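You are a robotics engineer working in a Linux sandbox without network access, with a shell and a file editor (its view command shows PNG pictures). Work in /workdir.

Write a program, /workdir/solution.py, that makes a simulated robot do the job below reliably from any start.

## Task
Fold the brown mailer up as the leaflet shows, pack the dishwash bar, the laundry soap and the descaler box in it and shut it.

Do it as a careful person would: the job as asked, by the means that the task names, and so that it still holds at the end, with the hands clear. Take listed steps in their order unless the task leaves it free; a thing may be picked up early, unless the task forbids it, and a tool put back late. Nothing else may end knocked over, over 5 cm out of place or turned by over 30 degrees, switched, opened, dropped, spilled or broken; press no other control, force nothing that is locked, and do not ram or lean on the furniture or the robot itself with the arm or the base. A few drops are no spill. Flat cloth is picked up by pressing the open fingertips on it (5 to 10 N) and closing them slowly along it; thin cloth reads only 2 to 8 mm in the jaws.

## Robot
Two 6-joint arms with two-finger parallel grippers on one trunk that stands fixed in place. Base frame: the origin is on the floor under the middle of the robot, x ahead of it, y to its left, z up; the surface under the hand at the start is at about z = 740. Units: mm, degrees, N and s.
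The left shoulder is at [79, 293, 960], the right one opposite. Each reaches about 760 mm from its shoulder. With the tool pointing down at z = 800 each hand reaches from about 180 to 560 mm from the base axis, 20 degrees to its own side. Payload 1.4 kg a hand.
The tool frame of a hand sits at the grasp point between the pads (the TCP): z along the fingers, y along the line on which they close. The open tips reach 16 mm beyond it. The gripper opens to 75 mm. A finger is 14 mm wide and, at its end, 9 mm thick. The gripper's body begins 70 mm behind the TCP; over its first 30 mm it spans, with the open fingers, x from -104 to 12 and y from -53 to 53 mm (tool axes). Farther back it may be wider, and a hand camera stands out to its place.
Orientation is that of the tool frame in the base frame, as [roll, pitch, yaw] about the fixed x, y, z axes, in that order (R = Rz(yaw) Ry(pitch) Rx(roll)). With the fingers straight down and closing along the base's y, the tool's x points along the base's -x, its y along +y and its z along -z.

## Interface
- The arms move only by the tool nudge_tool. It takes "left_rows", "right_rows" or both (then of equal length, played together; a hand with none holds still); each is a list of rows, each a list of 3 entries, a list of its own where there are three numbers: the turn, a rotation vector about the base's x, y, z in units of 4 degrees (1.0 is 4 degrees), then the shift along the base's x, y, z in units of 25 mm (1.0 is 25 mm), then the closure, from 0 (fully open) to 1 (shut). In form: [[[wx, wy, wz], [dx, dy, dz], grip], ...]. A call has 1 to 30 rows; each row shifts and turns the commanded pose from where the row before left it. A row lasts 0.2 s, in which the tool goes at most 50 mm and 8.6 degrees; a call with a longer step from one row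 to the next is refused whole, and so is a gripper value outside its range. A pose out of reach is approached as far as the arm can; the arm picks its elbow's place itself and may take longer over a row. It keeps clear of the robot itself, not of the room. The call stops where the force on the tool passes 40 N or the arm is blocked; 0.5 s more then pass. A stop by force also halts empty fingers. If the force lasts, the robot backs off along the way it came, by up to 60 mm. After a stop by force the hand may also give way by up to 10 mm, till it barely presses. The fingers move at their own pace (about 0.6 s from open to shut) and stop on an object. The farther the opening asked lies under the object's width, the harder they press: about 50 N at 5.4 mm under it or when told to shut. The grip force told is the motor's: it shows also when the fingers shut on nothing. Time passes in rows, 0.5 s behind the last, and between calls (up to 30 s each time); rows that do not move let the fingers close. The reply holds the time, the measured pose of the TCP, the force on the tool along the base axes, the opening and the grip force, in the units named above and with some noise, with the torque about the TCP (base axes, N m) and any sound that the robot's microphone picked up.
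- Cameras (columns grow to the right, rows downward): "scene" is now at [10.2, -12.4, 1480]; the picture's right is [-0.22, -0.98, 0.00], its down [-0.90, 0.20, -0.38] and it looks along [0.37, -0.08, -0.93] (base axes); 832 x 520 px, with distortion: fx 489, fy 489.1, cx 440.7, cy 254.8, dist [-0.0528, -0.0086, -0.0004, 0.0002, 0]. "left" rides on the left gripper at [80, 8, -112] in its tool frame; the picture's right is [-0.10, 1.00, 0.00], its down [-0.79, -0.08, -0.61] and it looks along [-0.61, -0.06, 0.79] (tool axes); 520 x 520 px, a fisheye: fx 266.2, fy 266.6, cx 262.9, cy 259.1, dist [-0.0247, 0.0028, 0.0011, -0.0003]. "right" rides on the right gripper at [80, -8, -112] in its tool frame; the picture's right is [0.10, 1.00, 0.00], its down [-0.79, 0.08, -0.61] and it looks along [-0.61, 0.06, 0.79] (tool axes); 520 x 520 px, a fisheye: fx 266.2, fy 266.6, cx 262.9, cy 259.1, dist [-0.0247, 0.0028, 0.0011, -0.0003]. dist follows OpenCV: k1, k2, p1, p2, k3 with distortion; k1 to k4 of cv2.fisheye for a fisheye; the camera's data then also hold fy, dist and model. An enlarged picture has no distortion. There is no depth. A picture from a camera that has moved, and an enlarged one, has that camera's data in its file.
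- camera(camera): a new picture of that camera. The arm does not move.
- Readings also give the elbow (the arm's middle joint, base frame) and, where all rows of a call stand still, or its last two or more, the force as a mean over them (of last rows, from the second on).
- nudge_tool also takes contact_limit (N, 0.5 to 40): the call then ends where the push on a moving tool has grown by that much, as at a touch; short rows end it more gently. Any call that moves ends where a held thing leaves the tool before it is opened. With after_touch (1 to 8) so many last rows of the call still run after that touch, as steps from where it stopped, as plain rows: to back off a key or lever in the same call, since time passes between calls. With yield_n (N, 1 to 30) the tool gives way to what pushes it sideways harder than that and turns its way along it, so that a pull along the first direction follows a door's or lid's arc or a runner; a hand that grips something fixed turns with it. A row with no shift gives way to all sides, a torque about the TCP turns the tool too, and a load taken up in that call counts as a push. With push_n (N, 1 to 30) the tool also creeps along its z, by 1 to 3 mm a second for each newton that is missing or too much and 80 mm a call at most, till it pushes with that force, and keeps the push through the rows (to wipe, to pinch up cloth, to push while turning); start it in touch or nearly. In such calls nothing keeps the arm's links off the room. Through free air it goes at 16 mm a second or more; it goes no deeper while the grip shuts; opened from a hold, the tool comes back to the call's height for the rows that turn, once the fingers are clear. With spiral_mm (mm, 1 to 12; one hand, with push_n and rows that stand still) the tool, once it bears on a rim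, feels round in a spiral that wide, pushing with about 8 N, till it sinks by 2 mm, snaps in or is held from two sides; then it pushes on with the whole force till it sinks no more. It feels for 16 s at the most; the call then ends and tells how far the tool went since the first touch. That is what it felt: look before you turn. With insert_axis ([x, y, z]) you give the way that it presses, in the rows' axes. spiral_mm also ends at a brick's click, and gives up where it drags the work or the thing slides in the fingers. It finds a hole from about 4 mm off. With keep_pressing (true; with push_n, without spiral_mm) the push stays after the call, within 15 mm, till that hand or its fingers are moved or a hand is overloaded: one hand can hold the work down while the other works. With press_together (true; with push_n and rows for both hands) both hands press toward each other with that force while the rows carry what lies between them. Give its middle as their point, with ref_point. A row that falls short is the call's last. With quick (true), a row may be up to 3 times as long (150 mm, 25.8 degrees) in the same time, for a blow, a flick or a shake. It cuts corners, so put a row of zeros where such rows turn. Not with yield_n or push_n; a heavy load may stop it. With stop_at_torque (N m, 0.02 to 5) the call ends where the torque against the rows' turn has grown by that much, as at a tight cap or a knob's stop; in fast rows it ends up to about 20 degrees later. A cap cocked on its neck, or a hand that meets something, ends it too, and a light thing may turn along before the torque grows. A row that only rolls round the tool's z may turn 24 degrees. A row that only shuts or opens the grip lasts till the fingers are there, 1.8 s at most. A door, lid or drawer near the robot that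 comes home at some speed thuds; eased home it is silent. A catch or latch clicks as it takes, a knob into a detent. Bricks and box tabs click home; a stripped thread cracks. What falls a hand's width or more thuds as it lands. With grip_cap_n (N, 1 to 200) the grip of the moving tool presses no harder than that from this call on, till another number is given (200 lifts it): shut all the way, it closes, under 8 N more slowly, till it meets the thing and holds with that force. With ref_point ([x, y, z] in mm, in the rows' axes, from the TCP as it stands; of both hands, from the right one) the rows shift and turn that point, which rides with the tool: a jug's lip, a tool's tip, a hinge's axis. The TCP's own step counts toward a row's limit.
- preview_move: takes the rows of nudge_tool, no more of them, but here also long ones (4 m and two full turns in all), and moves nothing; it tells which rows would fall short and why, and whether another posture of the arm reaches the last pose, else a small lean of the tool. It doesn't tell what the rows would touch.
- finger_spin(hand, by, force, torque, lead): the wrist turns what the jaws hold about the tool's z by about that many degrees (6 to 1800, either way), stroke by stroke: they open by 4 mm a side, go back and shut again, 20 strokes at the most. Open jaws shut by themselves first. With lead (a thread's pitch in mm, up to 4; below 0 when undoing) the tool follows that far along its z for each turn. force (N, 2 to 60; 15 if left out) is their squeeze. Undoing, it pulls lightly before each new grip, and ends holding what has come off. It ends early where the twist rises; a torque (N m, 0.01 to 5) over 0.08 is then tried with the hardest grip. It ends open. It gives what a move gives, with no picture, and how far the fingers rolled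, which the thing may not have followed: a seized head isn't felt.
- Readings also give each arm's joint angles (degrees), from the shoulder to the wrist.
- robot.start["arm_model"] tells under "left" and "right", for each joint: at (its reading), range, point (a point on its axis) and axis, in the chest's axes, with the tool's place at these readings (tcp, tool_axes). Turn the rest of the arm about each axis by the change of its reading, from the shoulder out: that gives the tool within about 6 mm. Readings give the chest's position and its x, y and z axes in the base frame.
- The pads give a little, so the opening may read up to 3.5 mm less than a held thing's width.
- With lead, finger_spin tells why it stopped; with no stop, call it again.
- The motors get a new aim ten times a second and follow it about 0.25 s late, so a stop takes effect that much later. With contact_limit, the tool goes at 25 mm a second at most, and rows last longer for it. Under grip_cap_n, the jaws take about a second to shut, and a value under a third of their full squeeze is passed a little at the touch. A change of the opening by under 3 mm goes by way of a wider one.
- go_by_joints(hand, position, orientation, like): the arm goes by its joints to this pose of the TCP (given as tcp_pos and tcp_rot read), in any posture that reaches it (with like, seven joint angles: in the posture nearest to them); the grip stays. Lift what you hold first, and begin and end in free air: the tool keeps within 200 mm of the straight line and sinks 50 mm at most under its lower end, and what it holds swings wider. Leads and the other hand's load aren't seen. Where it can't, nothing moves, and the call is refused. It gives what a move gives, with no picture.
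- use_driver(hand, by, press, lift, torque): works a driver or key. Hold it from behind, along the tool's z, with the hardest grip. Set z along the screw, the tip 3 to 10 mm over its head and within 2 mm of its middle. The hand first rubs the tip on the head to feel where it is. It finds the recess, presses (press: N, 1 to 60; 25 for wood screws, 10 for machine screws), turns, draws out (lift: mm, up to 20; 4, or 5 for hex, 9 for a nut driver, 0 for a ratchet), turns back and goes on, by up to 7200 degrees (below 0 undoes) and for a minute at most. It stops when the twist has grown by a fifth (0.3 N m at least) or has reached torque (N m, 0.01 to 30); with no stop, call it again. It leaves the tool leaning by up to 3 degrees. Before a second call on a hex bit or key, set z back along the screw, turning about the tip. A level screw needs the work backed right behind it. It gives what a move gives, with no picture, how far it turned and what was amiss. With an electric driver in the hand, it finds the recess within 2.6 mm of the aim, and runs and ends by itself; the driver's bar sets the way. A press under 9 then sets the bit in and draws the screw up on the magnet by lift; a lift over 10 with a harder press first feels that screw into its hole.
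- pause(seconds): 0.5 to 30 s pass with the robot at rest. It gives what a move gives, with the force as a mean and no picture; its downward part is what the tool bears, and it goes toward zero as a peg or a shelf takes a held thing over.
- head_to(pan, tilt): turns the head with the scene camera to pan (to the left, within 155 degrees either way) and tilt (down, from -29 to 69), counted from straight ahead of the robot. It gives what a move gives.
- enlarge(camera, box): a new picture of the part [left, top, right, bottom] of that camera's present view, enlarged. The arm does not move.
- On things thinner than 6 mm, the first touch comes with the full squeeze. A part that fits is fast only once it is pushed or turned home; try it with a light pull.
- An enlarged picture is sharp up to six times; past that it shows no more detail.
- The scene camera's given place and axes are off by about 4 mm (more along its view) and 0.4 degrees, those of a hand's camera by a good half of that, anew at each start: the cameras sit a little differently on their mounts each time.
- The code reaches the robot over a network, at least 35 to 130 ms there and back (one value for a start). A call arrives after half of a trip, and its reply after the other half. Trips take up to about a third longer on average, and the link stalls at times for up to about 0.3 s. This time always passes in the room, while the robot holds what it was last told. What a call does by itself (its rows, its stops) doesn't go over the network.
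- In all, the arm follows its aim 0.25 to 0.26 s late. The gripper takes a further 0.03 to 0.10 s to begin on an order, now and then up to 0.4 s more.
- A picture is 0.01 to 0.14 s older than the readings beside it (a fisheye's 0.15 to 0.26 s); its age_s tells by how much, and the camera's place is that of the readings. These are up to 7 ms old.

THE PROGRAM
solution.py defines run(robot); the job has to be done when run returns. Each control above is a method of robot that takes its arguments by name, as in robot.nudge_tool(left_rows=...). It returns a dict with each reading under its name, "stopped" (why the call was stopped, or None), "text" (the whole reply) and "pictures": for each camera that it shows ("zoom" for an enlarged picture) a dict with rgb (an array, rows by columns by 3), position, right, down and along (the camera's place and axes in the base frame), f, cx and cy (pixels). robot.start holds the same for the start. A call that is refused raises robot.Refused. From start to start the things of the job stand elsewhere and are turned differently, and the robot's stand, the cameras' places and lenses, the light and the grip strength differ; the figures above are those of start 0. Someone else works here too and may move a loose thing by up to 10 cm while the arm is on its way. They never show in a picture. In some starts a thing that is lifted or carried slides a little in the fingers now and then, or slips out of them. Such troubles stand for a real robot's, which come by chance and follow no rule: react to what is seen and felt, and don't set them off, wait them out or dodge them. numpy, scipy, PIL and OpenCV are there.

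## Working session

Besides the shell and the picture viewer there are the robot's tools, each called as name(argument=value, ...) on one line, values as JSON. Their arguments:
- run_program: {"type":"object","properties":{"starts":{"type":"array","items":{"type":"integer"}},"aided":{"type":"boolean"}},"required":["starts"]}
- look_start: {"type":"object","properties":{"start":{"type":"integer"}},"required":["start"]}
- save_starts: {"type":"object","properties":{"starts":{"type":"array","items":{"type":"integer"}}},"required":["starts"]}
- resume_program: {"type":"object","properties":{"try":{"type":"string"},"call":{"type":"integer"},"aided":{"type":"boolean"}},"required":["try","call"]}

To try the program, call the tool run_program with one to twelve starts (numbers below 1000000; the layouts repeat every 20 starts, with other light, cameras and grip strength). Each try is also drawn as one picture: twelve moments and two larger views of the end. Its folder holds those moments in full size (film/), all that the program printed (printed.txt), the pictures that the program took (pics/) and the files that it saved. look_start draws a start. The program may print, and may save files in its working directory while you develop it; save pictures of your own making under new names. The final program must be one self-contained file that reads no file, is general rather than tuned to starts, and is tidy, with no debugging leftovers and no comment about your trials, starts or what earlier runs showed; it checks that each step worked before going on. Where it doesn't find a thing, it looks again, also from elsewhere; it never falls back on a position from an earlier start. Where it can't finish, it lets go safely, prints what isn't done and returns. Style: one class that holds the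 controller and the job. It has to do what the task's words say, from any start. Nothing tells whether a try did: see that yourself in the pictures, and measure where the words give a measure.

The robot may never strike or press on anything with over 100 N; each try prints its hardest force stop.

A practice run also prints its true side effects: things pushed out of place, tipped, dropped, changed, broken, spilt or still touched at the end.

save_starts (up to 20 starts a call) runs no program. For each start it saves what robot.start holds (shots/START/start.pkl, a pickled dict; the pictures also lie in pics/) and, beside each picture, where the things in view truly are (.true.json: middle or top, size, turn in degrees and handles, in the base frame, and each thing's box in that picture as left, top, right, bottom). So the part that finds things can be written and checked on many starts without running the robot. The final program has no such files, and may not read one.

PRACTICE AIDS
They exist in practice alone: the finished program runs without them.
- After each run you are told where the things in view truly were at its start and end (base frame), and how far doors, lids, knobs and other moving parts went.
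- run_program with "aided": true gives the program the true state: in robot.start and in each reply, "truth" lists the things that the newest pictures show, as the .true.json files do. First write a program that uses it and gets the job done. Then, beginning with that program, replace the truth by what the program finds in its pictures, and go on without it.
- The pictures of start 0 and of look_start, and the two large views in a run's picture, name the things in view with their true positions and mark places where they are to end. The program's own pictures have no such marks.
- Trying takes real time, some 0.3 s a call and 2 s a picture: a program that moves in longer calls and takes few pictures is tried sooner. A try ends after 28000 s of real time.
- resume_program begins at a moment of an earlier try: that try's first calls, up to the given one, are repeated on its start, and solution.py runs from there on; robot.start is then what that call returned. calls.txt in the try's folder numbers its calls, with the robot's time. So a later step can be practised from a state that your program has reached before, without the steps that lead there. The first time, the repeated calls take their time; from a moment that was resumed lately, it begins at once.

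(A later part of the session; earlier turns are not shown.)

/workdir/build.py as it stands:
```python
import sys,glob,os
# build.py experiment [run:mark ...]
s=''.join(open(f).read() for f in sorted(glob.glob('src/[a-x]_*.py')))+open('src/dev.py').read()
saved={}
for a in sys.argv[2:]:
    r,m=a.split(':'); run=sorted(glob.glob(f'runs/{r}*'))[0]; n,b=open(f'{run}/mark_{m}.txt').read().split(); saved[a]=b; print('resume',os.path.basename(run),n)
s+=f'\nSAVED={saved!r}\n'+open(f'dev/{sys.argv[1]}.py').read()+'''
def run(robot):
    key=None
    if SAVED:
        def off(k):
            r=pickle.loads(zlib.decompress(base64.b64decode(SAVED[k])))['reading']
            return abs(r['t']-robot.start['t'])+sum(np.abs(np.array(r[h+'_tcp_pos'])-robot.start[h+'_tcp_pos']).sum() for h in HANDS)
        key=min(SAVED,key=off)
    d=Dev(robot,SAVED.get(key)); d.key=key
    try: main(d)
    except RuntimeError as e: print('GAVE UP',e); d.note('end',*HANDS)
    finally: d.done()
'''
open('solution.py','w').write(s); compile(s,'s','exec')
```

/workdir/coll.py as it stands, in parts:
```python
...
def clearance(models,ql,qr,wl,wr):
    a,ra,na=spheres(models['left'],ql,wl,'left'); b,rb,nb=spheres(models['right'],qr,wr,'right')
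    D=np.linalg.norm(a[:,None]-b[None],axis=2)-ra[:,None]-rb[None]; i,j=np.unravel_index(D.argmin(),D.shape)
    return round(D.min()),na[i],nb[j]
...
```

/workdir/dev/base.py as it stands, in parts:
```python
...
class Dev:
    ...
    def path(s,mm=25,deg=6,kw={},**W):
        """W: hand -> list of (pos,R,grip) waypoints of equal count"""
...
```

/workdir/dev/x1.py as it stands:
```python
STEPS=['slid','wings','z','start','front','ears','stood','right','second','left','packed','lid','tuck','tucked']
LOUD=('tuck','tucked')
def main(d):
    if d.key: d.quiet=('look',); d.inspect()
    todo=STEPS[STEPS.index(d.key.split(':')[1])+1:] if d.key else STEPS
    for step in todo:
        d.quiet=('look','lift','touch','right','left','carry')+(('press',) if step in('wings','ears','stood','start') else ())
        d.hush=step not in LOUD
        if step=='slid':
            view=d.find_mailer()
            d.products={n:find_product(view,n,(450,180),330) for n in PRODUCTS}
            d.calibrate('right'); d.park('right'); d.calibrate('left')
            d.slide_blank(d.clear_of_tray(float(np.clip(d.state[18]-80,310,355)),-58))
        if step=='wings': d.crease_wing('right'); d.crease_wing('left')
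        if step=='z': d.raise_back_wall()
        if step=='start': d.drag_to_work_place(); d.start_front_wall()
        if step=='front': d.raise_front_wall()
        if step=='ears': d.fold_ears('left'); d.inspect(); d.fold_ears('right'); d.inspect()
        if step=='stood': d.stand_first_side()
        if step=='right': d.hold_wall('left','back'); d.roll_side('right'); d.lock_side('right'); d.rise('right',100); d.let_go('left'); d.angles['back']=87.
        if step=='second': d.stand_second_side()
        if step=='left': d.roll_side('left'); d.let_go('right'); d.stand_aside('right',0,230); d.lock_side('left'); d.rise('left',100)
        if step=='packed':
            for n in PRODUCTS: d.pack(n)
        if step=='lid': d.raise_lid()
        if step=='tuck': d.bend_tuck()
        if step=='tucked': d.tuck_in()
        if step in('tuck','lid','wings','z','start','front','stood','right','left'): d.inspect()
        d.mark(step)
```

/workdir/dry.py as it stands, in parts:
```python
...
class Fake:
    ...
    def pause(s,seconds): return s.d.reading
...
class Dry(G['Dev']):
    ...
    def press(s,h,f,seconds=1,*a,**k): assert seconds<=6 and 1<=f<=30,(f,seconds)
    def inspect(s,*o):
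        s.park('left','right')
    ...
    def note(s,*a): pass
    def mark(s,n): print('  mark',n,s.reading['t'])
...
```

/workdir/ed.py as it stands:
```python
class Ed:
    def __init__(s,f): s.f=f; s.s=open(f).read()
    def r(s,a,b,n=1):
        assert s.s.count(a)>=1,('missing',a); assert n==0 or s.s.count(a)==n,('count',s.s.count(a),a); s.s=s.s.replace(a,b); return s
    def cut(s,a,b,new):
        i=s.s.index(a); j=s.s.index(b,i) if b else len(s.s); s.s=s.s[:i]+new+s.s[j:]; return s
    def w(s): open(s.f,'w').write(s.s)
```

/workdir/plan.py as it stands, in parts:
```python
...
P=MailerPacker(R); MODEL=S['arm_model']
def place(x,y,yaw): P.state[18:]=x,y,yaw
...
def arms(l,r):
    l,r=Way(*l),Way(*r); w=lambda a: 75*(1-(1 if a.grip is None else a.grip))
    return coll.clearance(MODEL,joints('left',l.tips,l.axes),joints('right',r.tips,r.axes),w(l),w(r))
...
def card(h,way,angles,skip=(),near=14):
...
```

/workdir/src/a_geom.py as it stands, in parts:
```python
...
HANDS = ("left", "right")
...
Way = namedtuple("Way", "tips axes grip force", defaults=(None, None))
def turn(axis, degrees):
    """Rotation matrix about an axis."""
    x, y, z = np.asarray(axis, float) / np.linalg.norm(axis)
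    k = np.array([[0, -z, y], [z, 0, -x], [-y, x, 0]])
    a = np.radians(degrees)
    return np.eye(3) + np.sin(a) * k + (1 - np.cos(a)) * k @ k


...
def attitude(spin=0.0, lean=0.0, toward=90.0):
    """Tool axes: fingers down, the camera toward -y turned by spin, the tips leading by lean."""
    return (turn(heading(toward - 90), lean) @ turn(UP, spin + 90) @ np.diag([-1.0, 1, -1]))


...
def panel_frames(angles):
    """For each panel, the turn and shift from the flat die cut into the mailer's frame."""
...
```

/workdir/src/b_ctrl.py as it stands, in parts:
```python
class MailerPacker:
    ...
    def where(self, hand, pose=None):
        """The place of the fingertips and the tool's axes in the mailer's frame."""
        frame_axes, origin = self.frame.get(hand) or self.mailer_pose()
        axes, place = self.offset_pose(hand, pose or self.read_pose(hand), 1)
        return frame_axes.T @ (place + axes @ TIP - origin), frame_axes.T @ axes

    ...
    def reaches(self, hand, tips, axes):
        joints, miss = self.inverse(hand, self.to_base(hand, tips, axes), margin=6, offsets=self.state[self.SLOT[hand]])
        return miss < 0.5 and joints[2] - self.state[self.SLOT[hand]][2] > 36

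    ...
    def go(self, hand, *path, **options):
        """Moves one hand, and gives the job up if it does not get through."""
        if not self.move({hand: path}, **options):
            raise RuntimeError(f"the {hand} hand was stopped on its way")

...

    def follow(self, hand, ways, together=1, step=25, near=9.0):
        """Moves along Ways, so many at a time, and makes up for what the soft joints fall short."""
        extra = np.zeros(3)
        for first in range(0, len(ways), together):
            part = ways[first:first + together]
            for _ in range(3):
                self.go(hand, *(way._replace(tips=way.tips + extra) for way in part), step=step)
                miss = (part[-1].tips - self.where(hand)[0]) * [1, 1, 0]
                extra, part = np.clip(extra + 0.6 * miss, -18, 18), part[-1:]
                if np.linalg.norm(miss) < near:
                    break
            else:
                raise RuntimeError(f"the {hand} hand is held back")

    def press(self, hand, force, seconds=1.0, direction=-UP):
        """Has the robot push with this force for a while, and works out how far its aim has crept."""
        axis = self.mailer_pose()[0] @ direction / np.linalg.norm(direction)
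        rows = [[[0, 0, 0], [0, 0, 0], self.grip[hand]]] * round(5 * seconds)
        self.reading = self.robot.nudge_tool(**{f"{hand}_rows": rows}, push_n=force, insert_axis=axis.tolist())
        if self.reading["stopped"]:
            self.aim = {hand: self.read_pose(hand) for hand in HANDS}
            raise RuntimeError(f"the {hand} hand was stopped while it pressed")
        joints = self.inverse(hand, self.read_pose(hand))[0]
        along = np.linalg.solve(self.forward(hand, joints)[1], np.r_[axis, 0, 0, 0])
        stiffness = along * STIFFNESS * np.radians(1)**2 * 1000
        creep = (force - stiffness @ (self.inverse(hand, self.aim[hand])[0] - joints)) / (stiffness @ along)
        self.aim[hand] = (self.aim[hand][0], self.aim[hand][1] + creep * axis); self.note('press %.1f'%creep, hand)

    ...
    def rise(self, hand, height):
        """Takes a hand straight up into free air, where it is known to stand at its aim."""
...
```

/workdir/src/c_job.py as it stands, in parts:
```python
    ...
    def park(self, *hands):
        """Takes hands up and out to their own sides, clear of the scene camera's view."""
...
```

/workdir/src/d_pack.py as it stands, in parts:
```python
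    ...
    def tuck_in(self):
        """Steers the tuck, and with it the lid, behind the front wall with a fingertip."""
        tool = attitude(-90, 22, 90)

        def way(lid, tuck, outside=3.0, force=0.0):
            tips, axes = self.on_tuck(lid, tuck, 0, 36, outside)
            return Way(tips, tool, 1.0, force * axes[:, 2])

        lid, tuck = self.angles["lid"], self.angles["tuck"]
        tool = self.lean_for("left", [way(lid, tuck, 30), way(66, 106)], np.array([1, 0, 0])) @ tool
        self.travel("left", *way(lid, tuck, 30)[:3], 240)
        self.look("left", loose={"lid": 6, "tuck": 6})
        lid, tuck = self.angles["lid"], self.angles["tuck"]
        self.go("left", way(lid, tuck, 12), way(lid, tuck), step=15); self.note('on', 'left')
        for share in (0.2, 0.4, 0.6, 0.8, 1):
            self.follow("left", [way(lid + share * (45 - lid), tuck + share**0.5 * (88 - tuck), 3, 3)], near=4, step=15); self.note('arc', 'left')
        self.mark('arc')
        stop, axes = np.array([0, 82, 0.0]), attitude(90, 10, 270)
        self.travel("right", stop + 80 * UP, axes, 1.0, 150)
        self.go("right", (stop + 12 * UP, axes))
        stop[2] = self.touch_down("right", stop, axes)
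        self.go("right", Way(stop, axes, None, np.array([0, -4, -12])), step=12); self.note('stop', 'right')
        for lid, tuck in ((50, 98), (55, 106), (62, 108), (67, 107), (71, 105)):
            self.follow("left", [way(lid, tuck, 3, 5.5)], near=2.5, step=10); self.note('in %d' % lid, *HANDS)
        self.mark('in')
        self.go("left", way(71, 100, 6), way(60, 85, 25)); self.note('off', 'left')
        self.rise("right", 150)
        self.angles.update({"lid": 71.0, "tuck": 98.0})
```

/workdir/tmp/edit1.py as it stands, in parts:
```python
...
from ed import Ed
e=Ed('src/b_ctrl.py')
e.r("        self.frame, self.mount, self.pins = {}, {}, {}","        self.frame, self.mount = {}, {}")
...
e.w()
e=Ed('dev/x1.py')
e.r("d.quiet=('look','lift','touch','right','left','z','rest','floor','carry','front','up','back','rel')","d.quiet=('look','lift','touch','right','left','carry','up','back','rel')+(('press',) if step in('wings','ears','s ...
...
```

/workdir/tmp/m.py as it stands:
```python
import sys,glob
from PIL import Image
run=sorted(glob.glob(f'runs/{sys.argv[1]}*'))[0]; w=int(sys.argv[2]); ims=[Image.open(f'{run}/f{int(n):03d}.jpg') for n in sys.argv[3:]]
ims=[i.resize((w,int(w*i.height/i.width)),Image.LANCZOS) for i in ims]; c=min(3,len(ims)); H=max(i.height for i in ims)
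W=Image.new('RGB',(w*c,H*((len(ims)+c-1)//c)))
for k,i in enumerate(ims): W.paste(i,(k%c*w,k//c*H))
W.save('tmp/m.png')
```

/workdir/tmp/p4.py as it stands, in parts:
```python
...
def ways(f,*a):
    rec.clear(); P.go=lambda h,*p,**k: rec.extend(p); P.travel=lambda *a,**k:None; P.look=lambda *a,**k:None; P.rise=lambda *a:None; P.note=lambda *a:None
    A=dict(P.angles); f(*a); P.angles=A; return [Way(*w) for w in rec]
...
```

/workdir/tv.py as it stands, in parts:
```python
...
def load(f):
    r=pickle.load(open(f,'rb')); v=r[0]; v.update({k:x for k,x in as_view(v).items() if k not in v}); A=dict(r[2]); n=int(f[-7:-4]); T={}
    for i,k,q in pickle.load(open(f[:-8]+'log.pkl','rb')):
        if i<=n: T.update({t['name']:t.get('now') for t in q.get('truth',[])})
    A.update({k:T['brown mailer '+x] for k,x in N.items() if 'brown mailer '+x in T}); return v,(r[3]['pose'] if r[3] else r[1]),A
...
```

```bash
cd /workdir && cat coll.py; python3 - <<'E'
import pickle,numpy as np,coll
L=pickle.load(open('runs/110_start14/log.pkl','rb')); S=pickle.load(open('shots/14/start.pkl','rb'))
for n,k,r in L[-3:]:
    q=[np.array(r[h+'_joint angles'])[coll.J] for h in('left','right')]
    print(n,q,coll.clearance(S['arm_model'],*q,0,0),r['left_elbow'],r['right_elbow'],r['left_tcp_rot'],r['right_tcp_rot'])
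E
```

```text
import numpy as np
from scipy.spatial.transform import Rotation as Rot
J=[0,1,3,4,5,6]
def turn(a,d): a=np.array(a,float); return Rot.from_rotvec(a/np.linalg.norm(a)*d,degrees=True).as_matrix()
def chain(model,q):
    R,t=np.eye(3),np.array([0,0,960.]); P=[];A=[]
    for i,a in zip(J,q):
        p,ax=np.array(model['point'][i]),model['axis'][i]; P.append(R@p+t); A.append(R@ax)
        r=turn(ax,a-model['at'][i]); R,t=R@r,t+R@(p-r@p)
    return P,A,R@np.array(model['tool_axes']).T,R@model['tcp']+t
def seg(a,b,r,name,n=None):
    n=n or max(2,int(np.linalg.norm(b-a)/8)+1); return [(a+(b-a)*f,r,name) for f in np.linspace(0,1,n)]
def hand_spheres(R,tip,w,h):
    T=lambda x,y,z: tip+R@np.array([x,y,-z]); S=[]
    S+=seg(T(-46,0,110),T(-46,0,200),29,'cyl')
    b=40+13*w/75
    for x in (-92,-70,-46,-22,0): S+=seg(T(x,-b+13,93),T(x,b-13,93),13,'body')
    sy=8 if h=='left' else -8
    S+=seg(T(84,sy,138),T(84,sy,138),20,'cam',1)+seg(T(-20,0,150),T(70,sy,148),9,'arm')
    for s in(-1,1):
        S+=seg(T(1,s*(w/2+2),3),T(0,s*(w/2+4),28),4,'fin')+seg(T(0,s*(w/2+4),28),T(-4,s*(w/2+12),68),8,'fin')+seg(T(-12,s*(w/2+3),18),T(-88,s*(w/2+12),72),6,'slant')
    return S
def spheres(model,q,w,h):
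    P,A,R,p=chain(model,q); tip=p+16*R[:,2]; S=hand_spheres(R,tip,w,h)
    S+=seg(P[2],P[3],32,'fore')+seg(P[3]-A[3]*15,P[3]+A[3]*15,33,'j4')+seg(P[3],P[4],28,'l4')
    u=(P[4]-P[5]); u=A[4]*np.sign(u@A[4]); S+=seg(P[4]-u*40,P[4]+u*12,31,'j5')
    return np.array([s[0] for s in S]),np.array([s[1] for s in S]),[s[2] for s in S]
def clearance(models,ql,qr,wl,wr):
    a,ra,na=spheres(models['left'],ql,wl,'left'); b,rb,nb=spheres(models['right'],qr,wr,'right')
    D=np.linalg.norm(a[:,None]-b[None],axis=2)-ra[:,None]-rb[None]; i,j=np.unravel_index(D.argmin(),D.shape)
    return round(D.min()),na[i],nb[j]
if __name__=='__main__':
    import pickle,glob
    M=pickle.load(open('shots/14/start.pkl','rb'))['arm_model']
    for f in sorted(glob.glob('runs/*/log.pkl')):
        L=pickle.load(open(f,'rb')); best=(999,)
        for e in L:
            i,r=e[0],e[-1]
            if not isinstance(r,dict) or 'left_joint angles' not in r: continue
            q=[np.array(r[h+'_joint angles'])[J] for h in('left','right')]
            if np.linalg.norm(np.array(r['left_tcp_pos'])-r['right_tcp_pos'])>330: continue
            c=clearance(M,*q,r['left_gripper_width'],r['right_gripper_width'])
            if 'meet the other' in r.get('text',''): print(f[5:16],i,'MEET',c)
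            elif c<best: best=c+(i,)
        if best[0]<25: print(f[5:16],'free',best)
425 [array([ 62.6,  20. , 103.4,  33.5,  95.7, -48.7]), array([-36. ,   9.6,  89.3,  82.2,  89.8, -36. ])] (268, 'j5', 'fore') [112.3, 203.0, 1206.7] [111.6, -337.1, 1221.6] [158.8, 11.0, 67.8] [179.2, -0.8, -180.0]
426 [array([ 62.6,  20. , 103.4,  33.5,  95.7, -48.7]), array([ 29.7,  50.1,  65.5,  68.6,  82.1, -40. ])] (43, 'j5', 'fore') [112.3, 203.0, 1206.7] [253.8, -189.1, 1129.8] [158.8, 11.0, 67.8] [171.2, 1.8, -110.7]
427 [array([ 62.6,  20. , 103.4,  33.5,  95.7, -48.7]), array([ 29.7,  50.2,  65.5,  68.7,  82.1, -40. ])] (42, 'j5', 'fore') [112.3, 203.0, 1206.7] [253.8, -189.1, 1129.8] [158.8, 11.0, 67.8] [171.2, 1.7, -110.7]
```

```bash
cd /workdir && cat > tmp/p2.py <<'E'
import sys; sys.path.insert(0,'/workdir')
from plan import *
A={'back':90,'front':88,'left wing':92,'right wing':92}
for h in HANDS: A.update({h+' outer':90,h+' top':88,h+' inner':92,h+' back ear':90,h+' front ear':90})
def lw(lam,tau,tool):
    R,o=panel_frames({'back':90,'lid':lam,'tuck':tau})['tuck']
    return Way(o+R@[0,258.5+36,-3],tool,1.)
for pl in ((355,-65,-112),(365,-80,-120)):
 place(*pl)
 for a,b in ((22,0),(22,20),(12,20),(22,30)):
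  tool=turn([0,1,0],-b)@attitude(-90,a,90)
  W=[lw(l,t,tool) for l,t in((-8,68),(45,88),(62,108),(71,105))]
  print('left',a,b,[P.reaches('left',*w[:2]) for w in W],[card('left',w,{**A,'lid':l,'tuck':t},near=8) for w,(l,t) in zip(W[2:],((62,108),(71,105)))])
  for spin,c,e in((90,10,0),(90,10,25),(90,10,40),(90,0,35)):
    Rr=Way(np.array([0,82,0.]),turn([0,1,0],e)@attitude(spin,c,270),1.)
    print('    right',spin,c,e,P.reaches('right',*Rr[:2]),[arms(w,Rr)[0] for w in W[1:]],card('right',Rr,{**A,'lid':45,'tuck':88},near=1))
E
python3 tmp/p2.py
```

```text
left 22 0 [np.True_, np.True_, np.True_, np.True_] [(1, 'fin', 'tuck'), (0, 'fin', 'tuck')]
    right 90 10 0 True [20, 42, 58] (6, 'fin', 'back')
    right 90 10 25 True [56, 76, 89] (5, 'body', 'lid')
    right 90 10 40 True [72, 86, 96] (-4, 'body', 'back')
    right 90 0 35 True [49, 61, 71] (-13, 'body', 'lid')
left 22 20 [np.True_, np.True_, np.True_, np.True_] [(2, 'fin', 'tuck'), (1, 'fin', 'tuck')]
    right 90 10 0 True [59, 65, 74] (6, 'fin', 'back')
    right 90 10 25 True [89, 102, 110] (5, 'body', 'lid')
    right 90 10 40 True [100, 111, 119] (-4, 'body', 'back')
    right 90 0 35 True [69, 75, 85] (-13, 'body', 'lid')
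left 12 20 [np.True_, np.True_, np.True_, np.True_] [(0, 'fin', 'tuck'), (-2, 'fin', 'lid')]
    right 90 10 0 True [36, 39, 47] (6, 'fin', 'back')
    right 90 10 25 True [74, 77, 84] (5, 'body', 'lid')
    right 90 10 40 True [87, 94, 103] (-4, 'body', 'back')
    right 90 0 35 True [53, 59, 70] (-13, 'body', 'lid')
left 22 30 [np.True_, np.True_, np.True_, np.True_] [(1, 'fin', 'tuck'), (0, 'fin', 'tuck')]
    right 90 10 0 True [62, 85, 92] (6, 'fin', 'back')
    right 90 10 25 True [95, 111, 118] (5, 'body', 'lid')
    right 90 10 40 True [107, 113, 120] (-4, 'body', 'back')
    right 90 0 35 True [77, 81, 89] (-13, 'body', 'lid')
left 22 0 [np.True_, np.True_, np.True_, np.True_] [(1, 'fin', 'tuck'), (0, 'fin', 'tuck')]
    right 90 10 0 True [35, 55, 69] (6, 'fin', 'back')
    right 90 10 25 True [66, 83, 95] (5, 'body', 'lid')
    right 90 10 40 True [83, 93, 101] (-4, 'body', 'back')
    right 90 0 35 True [59, 67, 75] (-13, 'body', 'lid')
left 22 20 [np.True_, np.True_, np.True_, np.True_] [(2, 'fin', 'tuck'), (1, 'fin', 'tuck')]
    right 90 10 0 True [70, 76, 85] (6, 'fin', 'back')
    right 90 10 25 True [96, 110, 117] (5, 'body', 'lid')
    right 90 10 40 True [106, 109, 117] (-4, 'body', 'back')
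    right 90 0 35 True [70, 76, 86] (-13, 'body', 'lid')
left 12 20 [np.False_, np.True_, np.True_, np.True_] [(0, 'fin', 'tuck'), (-2, 'fin', 'lid')]
    right 90 10 0 True [46, 49, 57] (6, 'fin', 'back')
    right 90 10 25 True [81, 85, 88] (5, 'body', 'lid')
    right 90 10 40 True [90, 93, 101] (-4, 'body', 'back')
    right 90 0 35 True [54, 60, 71] (-13, 'body', 'lid')
left 22 30 [np.True_, np.True_, np.True_, np.True_] [(1, 'fin', 'tuck'), (0, 'fin', 'tuck')]
    right 90 10 0 True [73, 94, 101] (6, 'fin', 'back')
    right 90 10 25 True [102, 111, 118] (5, 'body', 'lid')
    right 90 10 40 True [107, 113, 120] (-4, 'body', 'back')
    right 90 0 35 True [79, 82, 90] (-13, 'body', 'lid')
```

```bash
cd /workdir && cat > tmp/e.py <<'E'
from ed import Ed
(Ed('src/d_pack.py').r('tool = attitude(-90, 22, 90)','tool = turn([0, 1, 0], -15) @ attitude(-90, 22, 90)').r('attitude(90, 10, 270)','turn([0, 1, 0], 15) @ attitude(90, 10, 270)')
.cut('''        self.go("left", way(71, 100, 6)''',None,'''        self.go("left", way(71, 100, 6), way(70, 98, 20)); self.note('off', 'left')
        self.rise("right", 150)
        self.park("right")
        self.angles.update({"lid": 71.0, "tuck": 98.0})

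    def press_lid(self):
        """Presses the lid home with a fingertip near its front."""
        def way(lid, above=2.0, force=0.0):
            axes, origin = panel_frames({**self.angles, "lid": lid})["lid"]
            return Way(origin + axes @ [0, 240, -above], tool, 1.0, force * axes[:, 2])

        tool = turn([0, 1, 0], -15) @ attitude(-90, 10, 90)
        self.rise("left", 140)
        self.go("left", way(self.angles["lid"], 25)); self.note('over', 'left')
        for lid in (72, 78, 84, 90):
            self.go("left", way(lid, 2, 5), step=10); self.note('shut', 'left')
        self.press("left", 12, 6)
        self.reading = self.robot.pause(seconds=10); self.note('shut', 'left')
        self.rise("left", 110); self.note('free', 'left')
        self.angles.update({"lid": 90.0, "tuck": 90.0})
''').w())
Ed('dev/x1.py').r("'tuck','tucked']","'tuck','tucked','shut']").r("LOUD=('tuck','tucked')","LOUD=('tucked','shut')").r("d.tuck_in()","d.tuck_in()\n        if step=='shut': d.press_lid(); d.park('left'); d.reading=d.robot.pause(seconds=20); d.inspect()").r("if d.key: d.quiet=('look',); d.inspect()","if d.key and d.key[:3]=='107': d.quiet=('look',); d.inspect()").w()
E
PYTHONPATH=. python3 tmp/e.py && python3 build.py x1 110_start14:tuck && python3 dry.py 30
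```

```text
resume 110_start14 415
dry 110_start14:tuck
  mark arc 668.9
  mark in 679.7
  mark tucked 685.1
  mark shut 698.3
```

resume_program(try="110_start14", call=415, aided=true)

```text
start 14: the program ran to its end; ended at 681 s after 17 calls; force stops 0; side effects: parcel back is still touched; parcel flap is still touched; picture: runs/111_start14/film.png
truly, at the start (base frame, mm): brown mailer middle [324.0, -141.0, 741.0], turned -85.0 degrees; dishwash bar middle [511.0, 231.0, 752.0], turned 101.0 degrees; brown mailer inside top [328.0, -141.0, 743.0], turned -85.0 degrees; laundry soap middle [428.0, 210.0, 752.0], turned 104.0 degrees; descaler box middle [346.0, 190.0, 752.0], turned 107.0 degrees; brown mailer left outer wall middle [312.0, -2.0, 741.0], turned to 0.0 degrees (shut 90.0, open 0.0); brown mailer back wall middle [422.0, -132.0, 741.0], turned to -0.0 degrees (shut 90.0, open 0.0); brown mailer front wall middle [227.0, -150.0, 741.0], turned to 0.0 degrees (shut 90.0, open 0.0); brown mailer left wall top middle [309.0, 33.0, 741.0], turned to 0.0 degrees (shut 90.0, open 0.0); brown mailer left back ear middle [409.0, 2.0, 741.0], turned to 0.0 degrees (shut 90.0, open 0.0); brown mailer left front ear middle [216.0, -15.0, 741.0], turned to -0.0 degrees (shut 90.0, open 0.0); bath cleaner card middle [246.0, 574.0, 778.0], turned -90.0 degrees; shelf divider middle [310.0, 397.0, 775.0], turned 0.0 degrees; brown mailer left inner wall middle [306.0, 67.0, 741.0], turned to 0.0 degrees (shut 90.0, open 0.0); shelf divider middle [360.0, 397.0, 775.0], turned 0.0 degrees; brown mailer right outer wall middle [336.0, -280.0, 741.0], turned to 0.0 degrees (shut 90.0, open 0.0)
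truly, at the end (base frame, mm): brown mailer middle [351.0, -75.0, 741.0], turned -113.0 degrees; dishwash bar middle [524.0, 234.0, 752.0], turned 100.0 degrees; brown mailer inside top [355.0, -76.0, 743.0], turned -113.0 degrees; laundry soap middle [428.0, 210.0, 752.0], turned 104.0 degrees; descaler box middle [329.0, -134.0, 751.0], turned 156.0 degrees; brown mailer tuck flap middle [304.0, -55.0, 866.0], turned to 93.1 degrees (shut 90.0, open 0.0); brown mailer back wall middle [412.0, -100.0, 773.0], turned to 91.2 degrees (shut 90.0, open 0.0); brown mailer lid middle [365.0, -81.0, 846.0], turned to 48.5 degrees (shut 90.0, open 0.0); brown mailer front wall middle [290.0, -49.0, 773.0], turned to 91.2 degrees (shut 90.0, open 0.0); brown mailer right back ear middle [343.0, -185.0, 771.0], turned to 89.6 degrees (shut 90.0, open 0.0); brown mailer left lid wing middle [387.0, 13.0, 830.0], turned to 95.1 degrees (shut 90.0, open 0.0); brown mailer right lid wing middle [312.0, -164.0, 829.0], turned to 89.8 degrees (shut 90.0, open 0.0); brown mailer right inner wall middle [312.0, -168.0, 773.0], turned to 86.9 degrees (shut 90.0, open 0.0); brown mailer left inner wall middle [390.0, 19.0, 775.0], turned to 100.2 degrees (shut 90.0, open 0.0); brown mailer right outer wall middle [309.0, -175.0, 773.0], turned to 89.6 degrees (shut 90.0, open 0.0); brown mailer left outer wall middle [393.0, 25.0, 773.0], turned to 89.7 degrees (shut 90.0, open 0.0)
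truly, parts that move: brown mailer left outer wall turns from 90 (shut) to 0 (open) degrees: 0 at the start, 0 to 89.7 on the way, 89.7 at the end; brown mailer back wall turns from 90 (shut) to 0 (open) degrees: -0 at the start, -0 to 91.2 on the way, 91.2 at the end; brown mailer front wall turns from 90 (shut) to 0 (open) degrees: 0 at the start, 0 to 91.2 on the way, 91.2 at the end; brown mailer left wall top turns from 90 (shut) to 0 (open) degrees: 0 at the start, 0 to 79 on the way, 79 at the end; brown mailer left back ear turns from 90 (shut) to 0 (open) degrees: 0 at the start, 0 to 0 on the way, 0 at the end; brown mailer left front ear turns from 90 (shut) to 0 (open) degrees: -0 at the start, -0 to 89.6 on the way, 89.6 at the end; brown mailer left inner wall turns from 90 (shut) to 0 (open) degrees: 0 at the start, 0 to 100.3 on the way, 100.2 at the end; brown mailer right outer wall turns from 90 (shut) to 0 (open) degrees: 0 at the start, 0 to 89.6 on the way, 89.6 at the end
418 on l:-2,55,217 lag-2,0,4 F1,2,1 w0.0 tf=73 M=(344,-69,-112,0)
421 arc l:-2,26,201 lag-3,0,4 F-1,-4,-1 w0.0 tf=84 l=4 M=(344,-71,-113,0)
422 arc l:-2,1,191 lag0,3,4 F1,2,2 w0.0 tf=82 l=15 lfe=90
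423 arc l:-1,-18,176 lag0,2,3 F2,2,2 w0.0 tf=83 l=24
424 arc l:-2,-35,160 lag-1,-1,4 F1,1,2 w0.0 l=34
425 arc l:0,-46,140 lag0,0,3 F0,1,2 w0.0 tf=81 l=46 M=(351,-74,-113,0)
MARK arc 425 t 671.7 rlw=90 rwt=92 tf=81 l=46 llw=95 bw=90 lwt=79 liw=100 riw=87 low=90 fw=91 lfe=90 M=(351,-74,-113,0)
429 stop r:-1,84,1 lag-10,17,5 F-2,4,13 w0.0 tf=82 l=44 bw=91 row=90
GAVE UP the left hand is held back
432 end l:0,-48,127 lag-2,-3,1 F0,-1,1 w0.0 r:-1,84,1 lag-10,17,5 F-2,5,13 w0.0 tf=93 l=48 M=(351,-75,-113,0)
```

```bash
cd /workdir && cat > tmp/e.py <<'E'
from ed import Ed
Ed('src/b_ctrl.py').cut('    def follow(','    def press(','''    def follow(self, hand, ways, together=1, step=25, near=9.0, counted=(1, 1, 0)):
        """Moves along Ways, so many at a time, and makes up for what the soft joints fall short."""
        extra = np.zeros(3)
        for first in range(0, len(ways), together):
            part = ways[first:first + together]
            for _ in range(3):
                self.go(hand, *(way._replace(tips=way.tips + extra) for way in part), step=step)
                miss = (part[-1].tips - self.where(hand)[0]) * counted; self.note('follow %s' % miss.round(), hand)
                extra, part = np.clip(extra + 0.6 * miss, -18, 18), part[-1:]
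                if np.linalg.norm(miss) < near:
                    break
            if np.linalg.norm(miss) > max(near, 7):
                raise RuntimeError(f"the {hand} hand is held back")

''').w()
(Ed('src/d_pack.py').cut('        for share in (0.2, 0.4','        self.mark(\'arc\')','''        ways = [way(lid + share * (45 - lid), tuck + share**0.5 * (84 - tuck), 3, 1.5) for share in np.linspace(0.1, 1, 10)]
        self.follow("left", ways, 2, 15, 4, (0, 1, 1))
''').cut('        for lid, tuck in ((50, 98)','        self.mark(\'in\')','''        ways = [way(lid, tuck, 3, 3) for lid, tuck in ((48, 92), (52, 100), (57, 106), (62, 108), (67, 107), (71, 105))]
        self.follow("left", ways, 1, 10, 2.5, (0, 1, 1))
''').w())
E
PYTHONPATH=. python3 tmp/e.py && python3 build.py x1 110_start14:tuck
```

```text
resume 110_start14 415
```

resume_program(try="110_start14", call=415, aided=true)

```text
start 14: the program ran to its end; ended at 743 s after 40 calls; force stops 0; side effects: none; picture: runs/112_start14/film.png
truly, at the start (base frame, mm): brown mailer middle [324.0, -141.0, 741.0], turned -85.0 degrees; dishwash bar middle [511.0, 231.0, 752.0], turned 101.0 degrees; brown mailer inside top [328.0, -141.0, 743.0], turned -85.0 degrees; laundry soap middle [428.0, 210.0, 752.0], turned 104.0 degrees; descaler box middle [346.0, 190.0, 752.0], turned 107.0 degrees; brown mailer left outer wall middle [312.0, -2.0, 741.0], turned to 0.0 degrees (shut 90.0, open 0.0); brown mailer back wall middle [422.0, -132.0, 741.0], turned to -0.0 degrees (shut 90.0, open 0.0); brown mailer front wall middle [227.0, -150.0, 741.0], turned to 0.0 degrees (shut 90.0, open 0.0); brown mailer left wall top middle [309.0, 33.0, 741.0], turned to 0.0 degrees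 (shut 90.0, open 0.0); brown mailer left back ear middle [409.0, 2.0, 741.0], turned to 0.0 degrees (shut 90.0, open 0.0); brown mailer left front ear middle [216.0, -15.0, 741.0], turned to -0.0 degrees (shut 90.0, open 0.0); bath cleaner card middle [246.0, 574.0, 778.0], turned -90.0 degrees; shelf divider middle [310.0, 397.0, 775.0], turned 0.0 degrees; brown mailer left inner wall middle [306.0, 67.0, 741.0], turned to 0.0 degrees (shut 90.0, open 0.0); shelf divider middle [360.0, 397.0, 775.0], turned 0.0 degrees; brown mailer right outer wall middle [336.0, -280.0, 741.0], turned to 0.0 degrees (shut 90.0, open 0.0)
truly, at the end (base frame, mm): brown mailer middle [344.0, -72.0, 741.0], turned -113.0 degrees; dishwash bar middle [524.0, 234.0, 752.0], turned 100.0 degrees; brown mailer inside top [348.0, -73.0, 743.0], turned -113.0 degrees; laundry soap middle [428.0, 210.0, 752.0], turned 104.0 degrees; descaler box middle [322.0, -132.0, 751.0], turned 156.0 degrees; bath cleaner card middle [246.0, 574.0, 778.0], turned -90.0 degrees; shelf divider middle [310.0, 397.0, 775.0], turned 0.0 degrees; shelf divider middle [360.0, 397.0, 775.0], turned 0.0 degrees; shelf divider middle [410.0, 397.0, 775.0], turned 0.0 degrees; floor wash card middle [246.0, 686.0, 778.0], turned -90.0 degrees; divider holder middle [410.0, 397.0, 750.0], turned -90.0 degrees; shelf divider middle [460.0, 397.0, 775.0], turned 0.0 degrees; shelf divider middle [510.0, 397.0, 775.0], turned 0.0 degrees; card holder middle [245.0, 742.0, 750.0], turned -90.0 degrees; brown mailer right wall top middle [303.0, -169.0, 804.0], turned to 92.5 degrees (shut 90.0, open 0.0); brown mailer right outer wall middle [302.0, -172.0, 773.0], turned to 89.6 degrees (shut 90.0, open 0.0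)
truly, parts that move: brown mailer left outer wall turns from 90 (shut) to 0 (open) degrees: 0 at the start, 0 to 89.7 on the way, 89.7 at the end; brown mailer back wall turns from 90 (shut) to 0 (open) degrees: -0 at the start, -0 to 90.6 on the way, 90.5 at the end; brown mailer front wall turns from 90 (shut) to 0 (open) degrees: 0 at the start, 0 to 91.2 on the way, 89.8 at the end; brown mailer left wall top turns from 90 (shut) to 0 (open) degrees: 0 at the start, 0 to 79 on the way, 79 at the end; brown mailer left back ear turns from 90 (shut) to 0 (open) degrees: 0 at the start, 0 to 0 on the way, 0 at the end; brown mailer left front ear turns from 90 (shut) to 0 (open) degrees: -0 at the start, -0 to 89.6 on the way, 89.6 at the end; brown mailer left inner wall turns from 90 (shut) to 0 (open) degrees: 0 at the start, 0 to 100.2 on the way, 100.2 at the end; brown mailer right outer wall turns from 90 (shut) to 0 (open) degrees: 0 at the start, 0 to 89.6 on the way, 89.6 at the end
418 on l:-2,55,216 lag-2,0,4 F2,3,2 w0.0 tf=74 M=(344,-69,-112,0)
419 follow [ 0.  3. -1.] l:-2,25,205 lag-1,1,4 F1,4,2 w0.0 tf=80 l=4
420 follow [ 0. -0. -1.] l:-2,4,194 lag-2,1,4 F2,3,3 w0.0 tf=82 l=13 lfe=90
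421 follow [ 0. -1. -0.] l:-3,-17,178 lag-2,1,3 F2,1,2 w0.0 tf=84 l=23
422 follow [ 0. -1. -2.] l:-3,-35,162 lag-2,0,4 F1,1,2 w0.0 tf=83 l=34
423 follow [ 0. -1.  0.] l:-2,-50,138 lag-2,0,3 F1,1,1 w0.0 tf=82 l=46 M=(349,-71,-113,0)
MARK arc 423 t 670.1 rlw=90 rwt=92 tf=82 l=46 llw=95 bw=90 lwt=79 liw=100 riw=87 low=90 fw=91 lfe=90 M=(349,-71,-113,0)
427 stop r:0,82,1 lag-9,14,5 F1,1,9 w0.2 tf=80 bw=91 row=90 M=(349,-72,-113,0)
428 follow [ 0. -1. -4.] l:-2,-51,132 lag-3,-4,2 F1,0,3 w0.0 tf=86 l=48
429 follow [ 0.  0. -1.] l:-2,-52,129 lag-2,-4,2 F-1,-2,3 w0.0 tf=87 l=49
430 follow [ 0.  0. -0.] l:-3,-52,117 lag-4,-7,0 F0,-2,4 w0.0 tf=96 l=54 M=(350,-72,-113,0)
431 follow [ 0.  1. -1.] l:-3,-53,105 lag-4,-9,0 F1,-2,2 w0.0 tf=102 l=59
432 follow [ 0.  1. -0.] l:-3,-56,93 lag-5,-11,-1 F0,-5,2 w0.0 tf=105 l=64
433 follow [0. 1. 1.] l:-2,-58,82 lag-5,-12,-2 F2,-2,2 w0.0 l=70
434 follow [ 0. -0. -0.] l:-2,-59,74 lag-4,-12,-2 F-1,-3,2 w0.0 l=73
MARK in 434 t 683.6 rlw=90 rwt=92 tf=105 l=73 llw=95 bw=91 lwt=79 liw=100 riw=87 low=90 fw=91 lfe=90 row=90 M=(350,-72,-113,0)
435 off l:0,-79,82 lag0,0,1 F1,2,0 w0.0 tf=102 M=(349,-72,-113,0)
MARK tucked 437 t 689.2 rlw=90 rwt=92 tf=102 l=73 llw=95 bw=91 lwt=79 liw=100 riw=87 low=90 fw=91 lfe=90 row=90 M=(343,-71,-113,0)
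439 over l:-1,-28,130 lag-1,-1,3 F-2,-4,0 w0.0 
440 shut l:-6,-48,102 lag-2,0,4 F0,-1,0 w0.0 l=74
441 shut l:-6,-51,93 lag-2,-1,6 F-1,0,2 w0.0 tf=100 l=78
442 shut l:-6,-52,81 lag-2,-2,4 F0,-2,2 w0.0 tf=95 l=84 fw=90 M=(344,-71,-113,0)
443 shut l:-6,-52,70 lag-3,-3,5 F1,1,2 w0.0 tf=91 l=89
444 press 7.5 l:-6,-52,62 lag-3,-3,4 F-1,-1,13 w0.0 tf=88 l=92 bw=90 M=(344,-72,-113,0)
445 shut l:-6,-52,62 lag-3,-3,4 F-1,-2,13 w0.0 
446 free l:-8,-53,108 lag-2,-1,-2 F0,0,-1 w0.0 
  look 452 scene 329 0.61 M 341,-77,-113 rw=89 lw=94 b=91 l=93 lbe=82 rbe=86 f=92 lfe=84 rfe=107 ro=94 rt=85 ri=101 lo=90 lt=88 li=100 t=90
  look 454 scene 317 0.60 M 340,-79,-113 rw=89 lw=94 b=91 l=92 lbe=79 rbe=89 f=91 lfe=84 rfe=107 ro=97 rt=85 ri=102 lo=91 lt=88 li=100 t=90
GAVE UP the mailer is not seen as it should be
455 end l:-492,-282,242 lag-1,0,-1 F-1,0,-1 w0.0 r:397,85,244 lag-1,2,-2 F0,0,0 w0.2
```

```bash
cd /workdir && python3 tmp/m.py 112 800 452; python3 - <<'E'
import pickle,collections,numpy as np
v,p,A,f,T,M=pickle.load(open('/workdir/runs/112_start14/v452.pkl','rb'))
c=collections.defaultdict(lambda:[0,0])
for n,g,l in zip(f['names'],f['good'],f['lit']):
    if l: c[str(n)][0]+=g; c[str(n)][1]+=1
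print({k:tuple(map(int,x)) for k,x in c.items()}); print(T)
E
```

```text
{'floor': (44, 56), 'front': (4, 53), 'back': (41, 45), 'lid': (39, 64), 'tuck': (37, 37), 'left back ear': (2, 4), 'left front ear': (0, 12), 'left wing': (0, 24), 'left outer': (39, 42), 'left top': (23, 49), 'left inner': (23, 25), 'right back ear': (12, 23), 'right front ear': (12, 14), 'right wing': (24, 24), 'right outer': (3, 18), 'right top': (0, 25), 'right inner': (26, 26)}
{'front': 89.8, 'back': 90.5, 'lid': 91.5, 'left front ear': 89.6, 'left wing': 95.0, 'left outer': 89.7, 'left top': 79.0, 'left inner': 100.2, 'right wing': 89.7, 'right outer': 89.6, 'right top': 92.5, 'right inner': 86.8}
```

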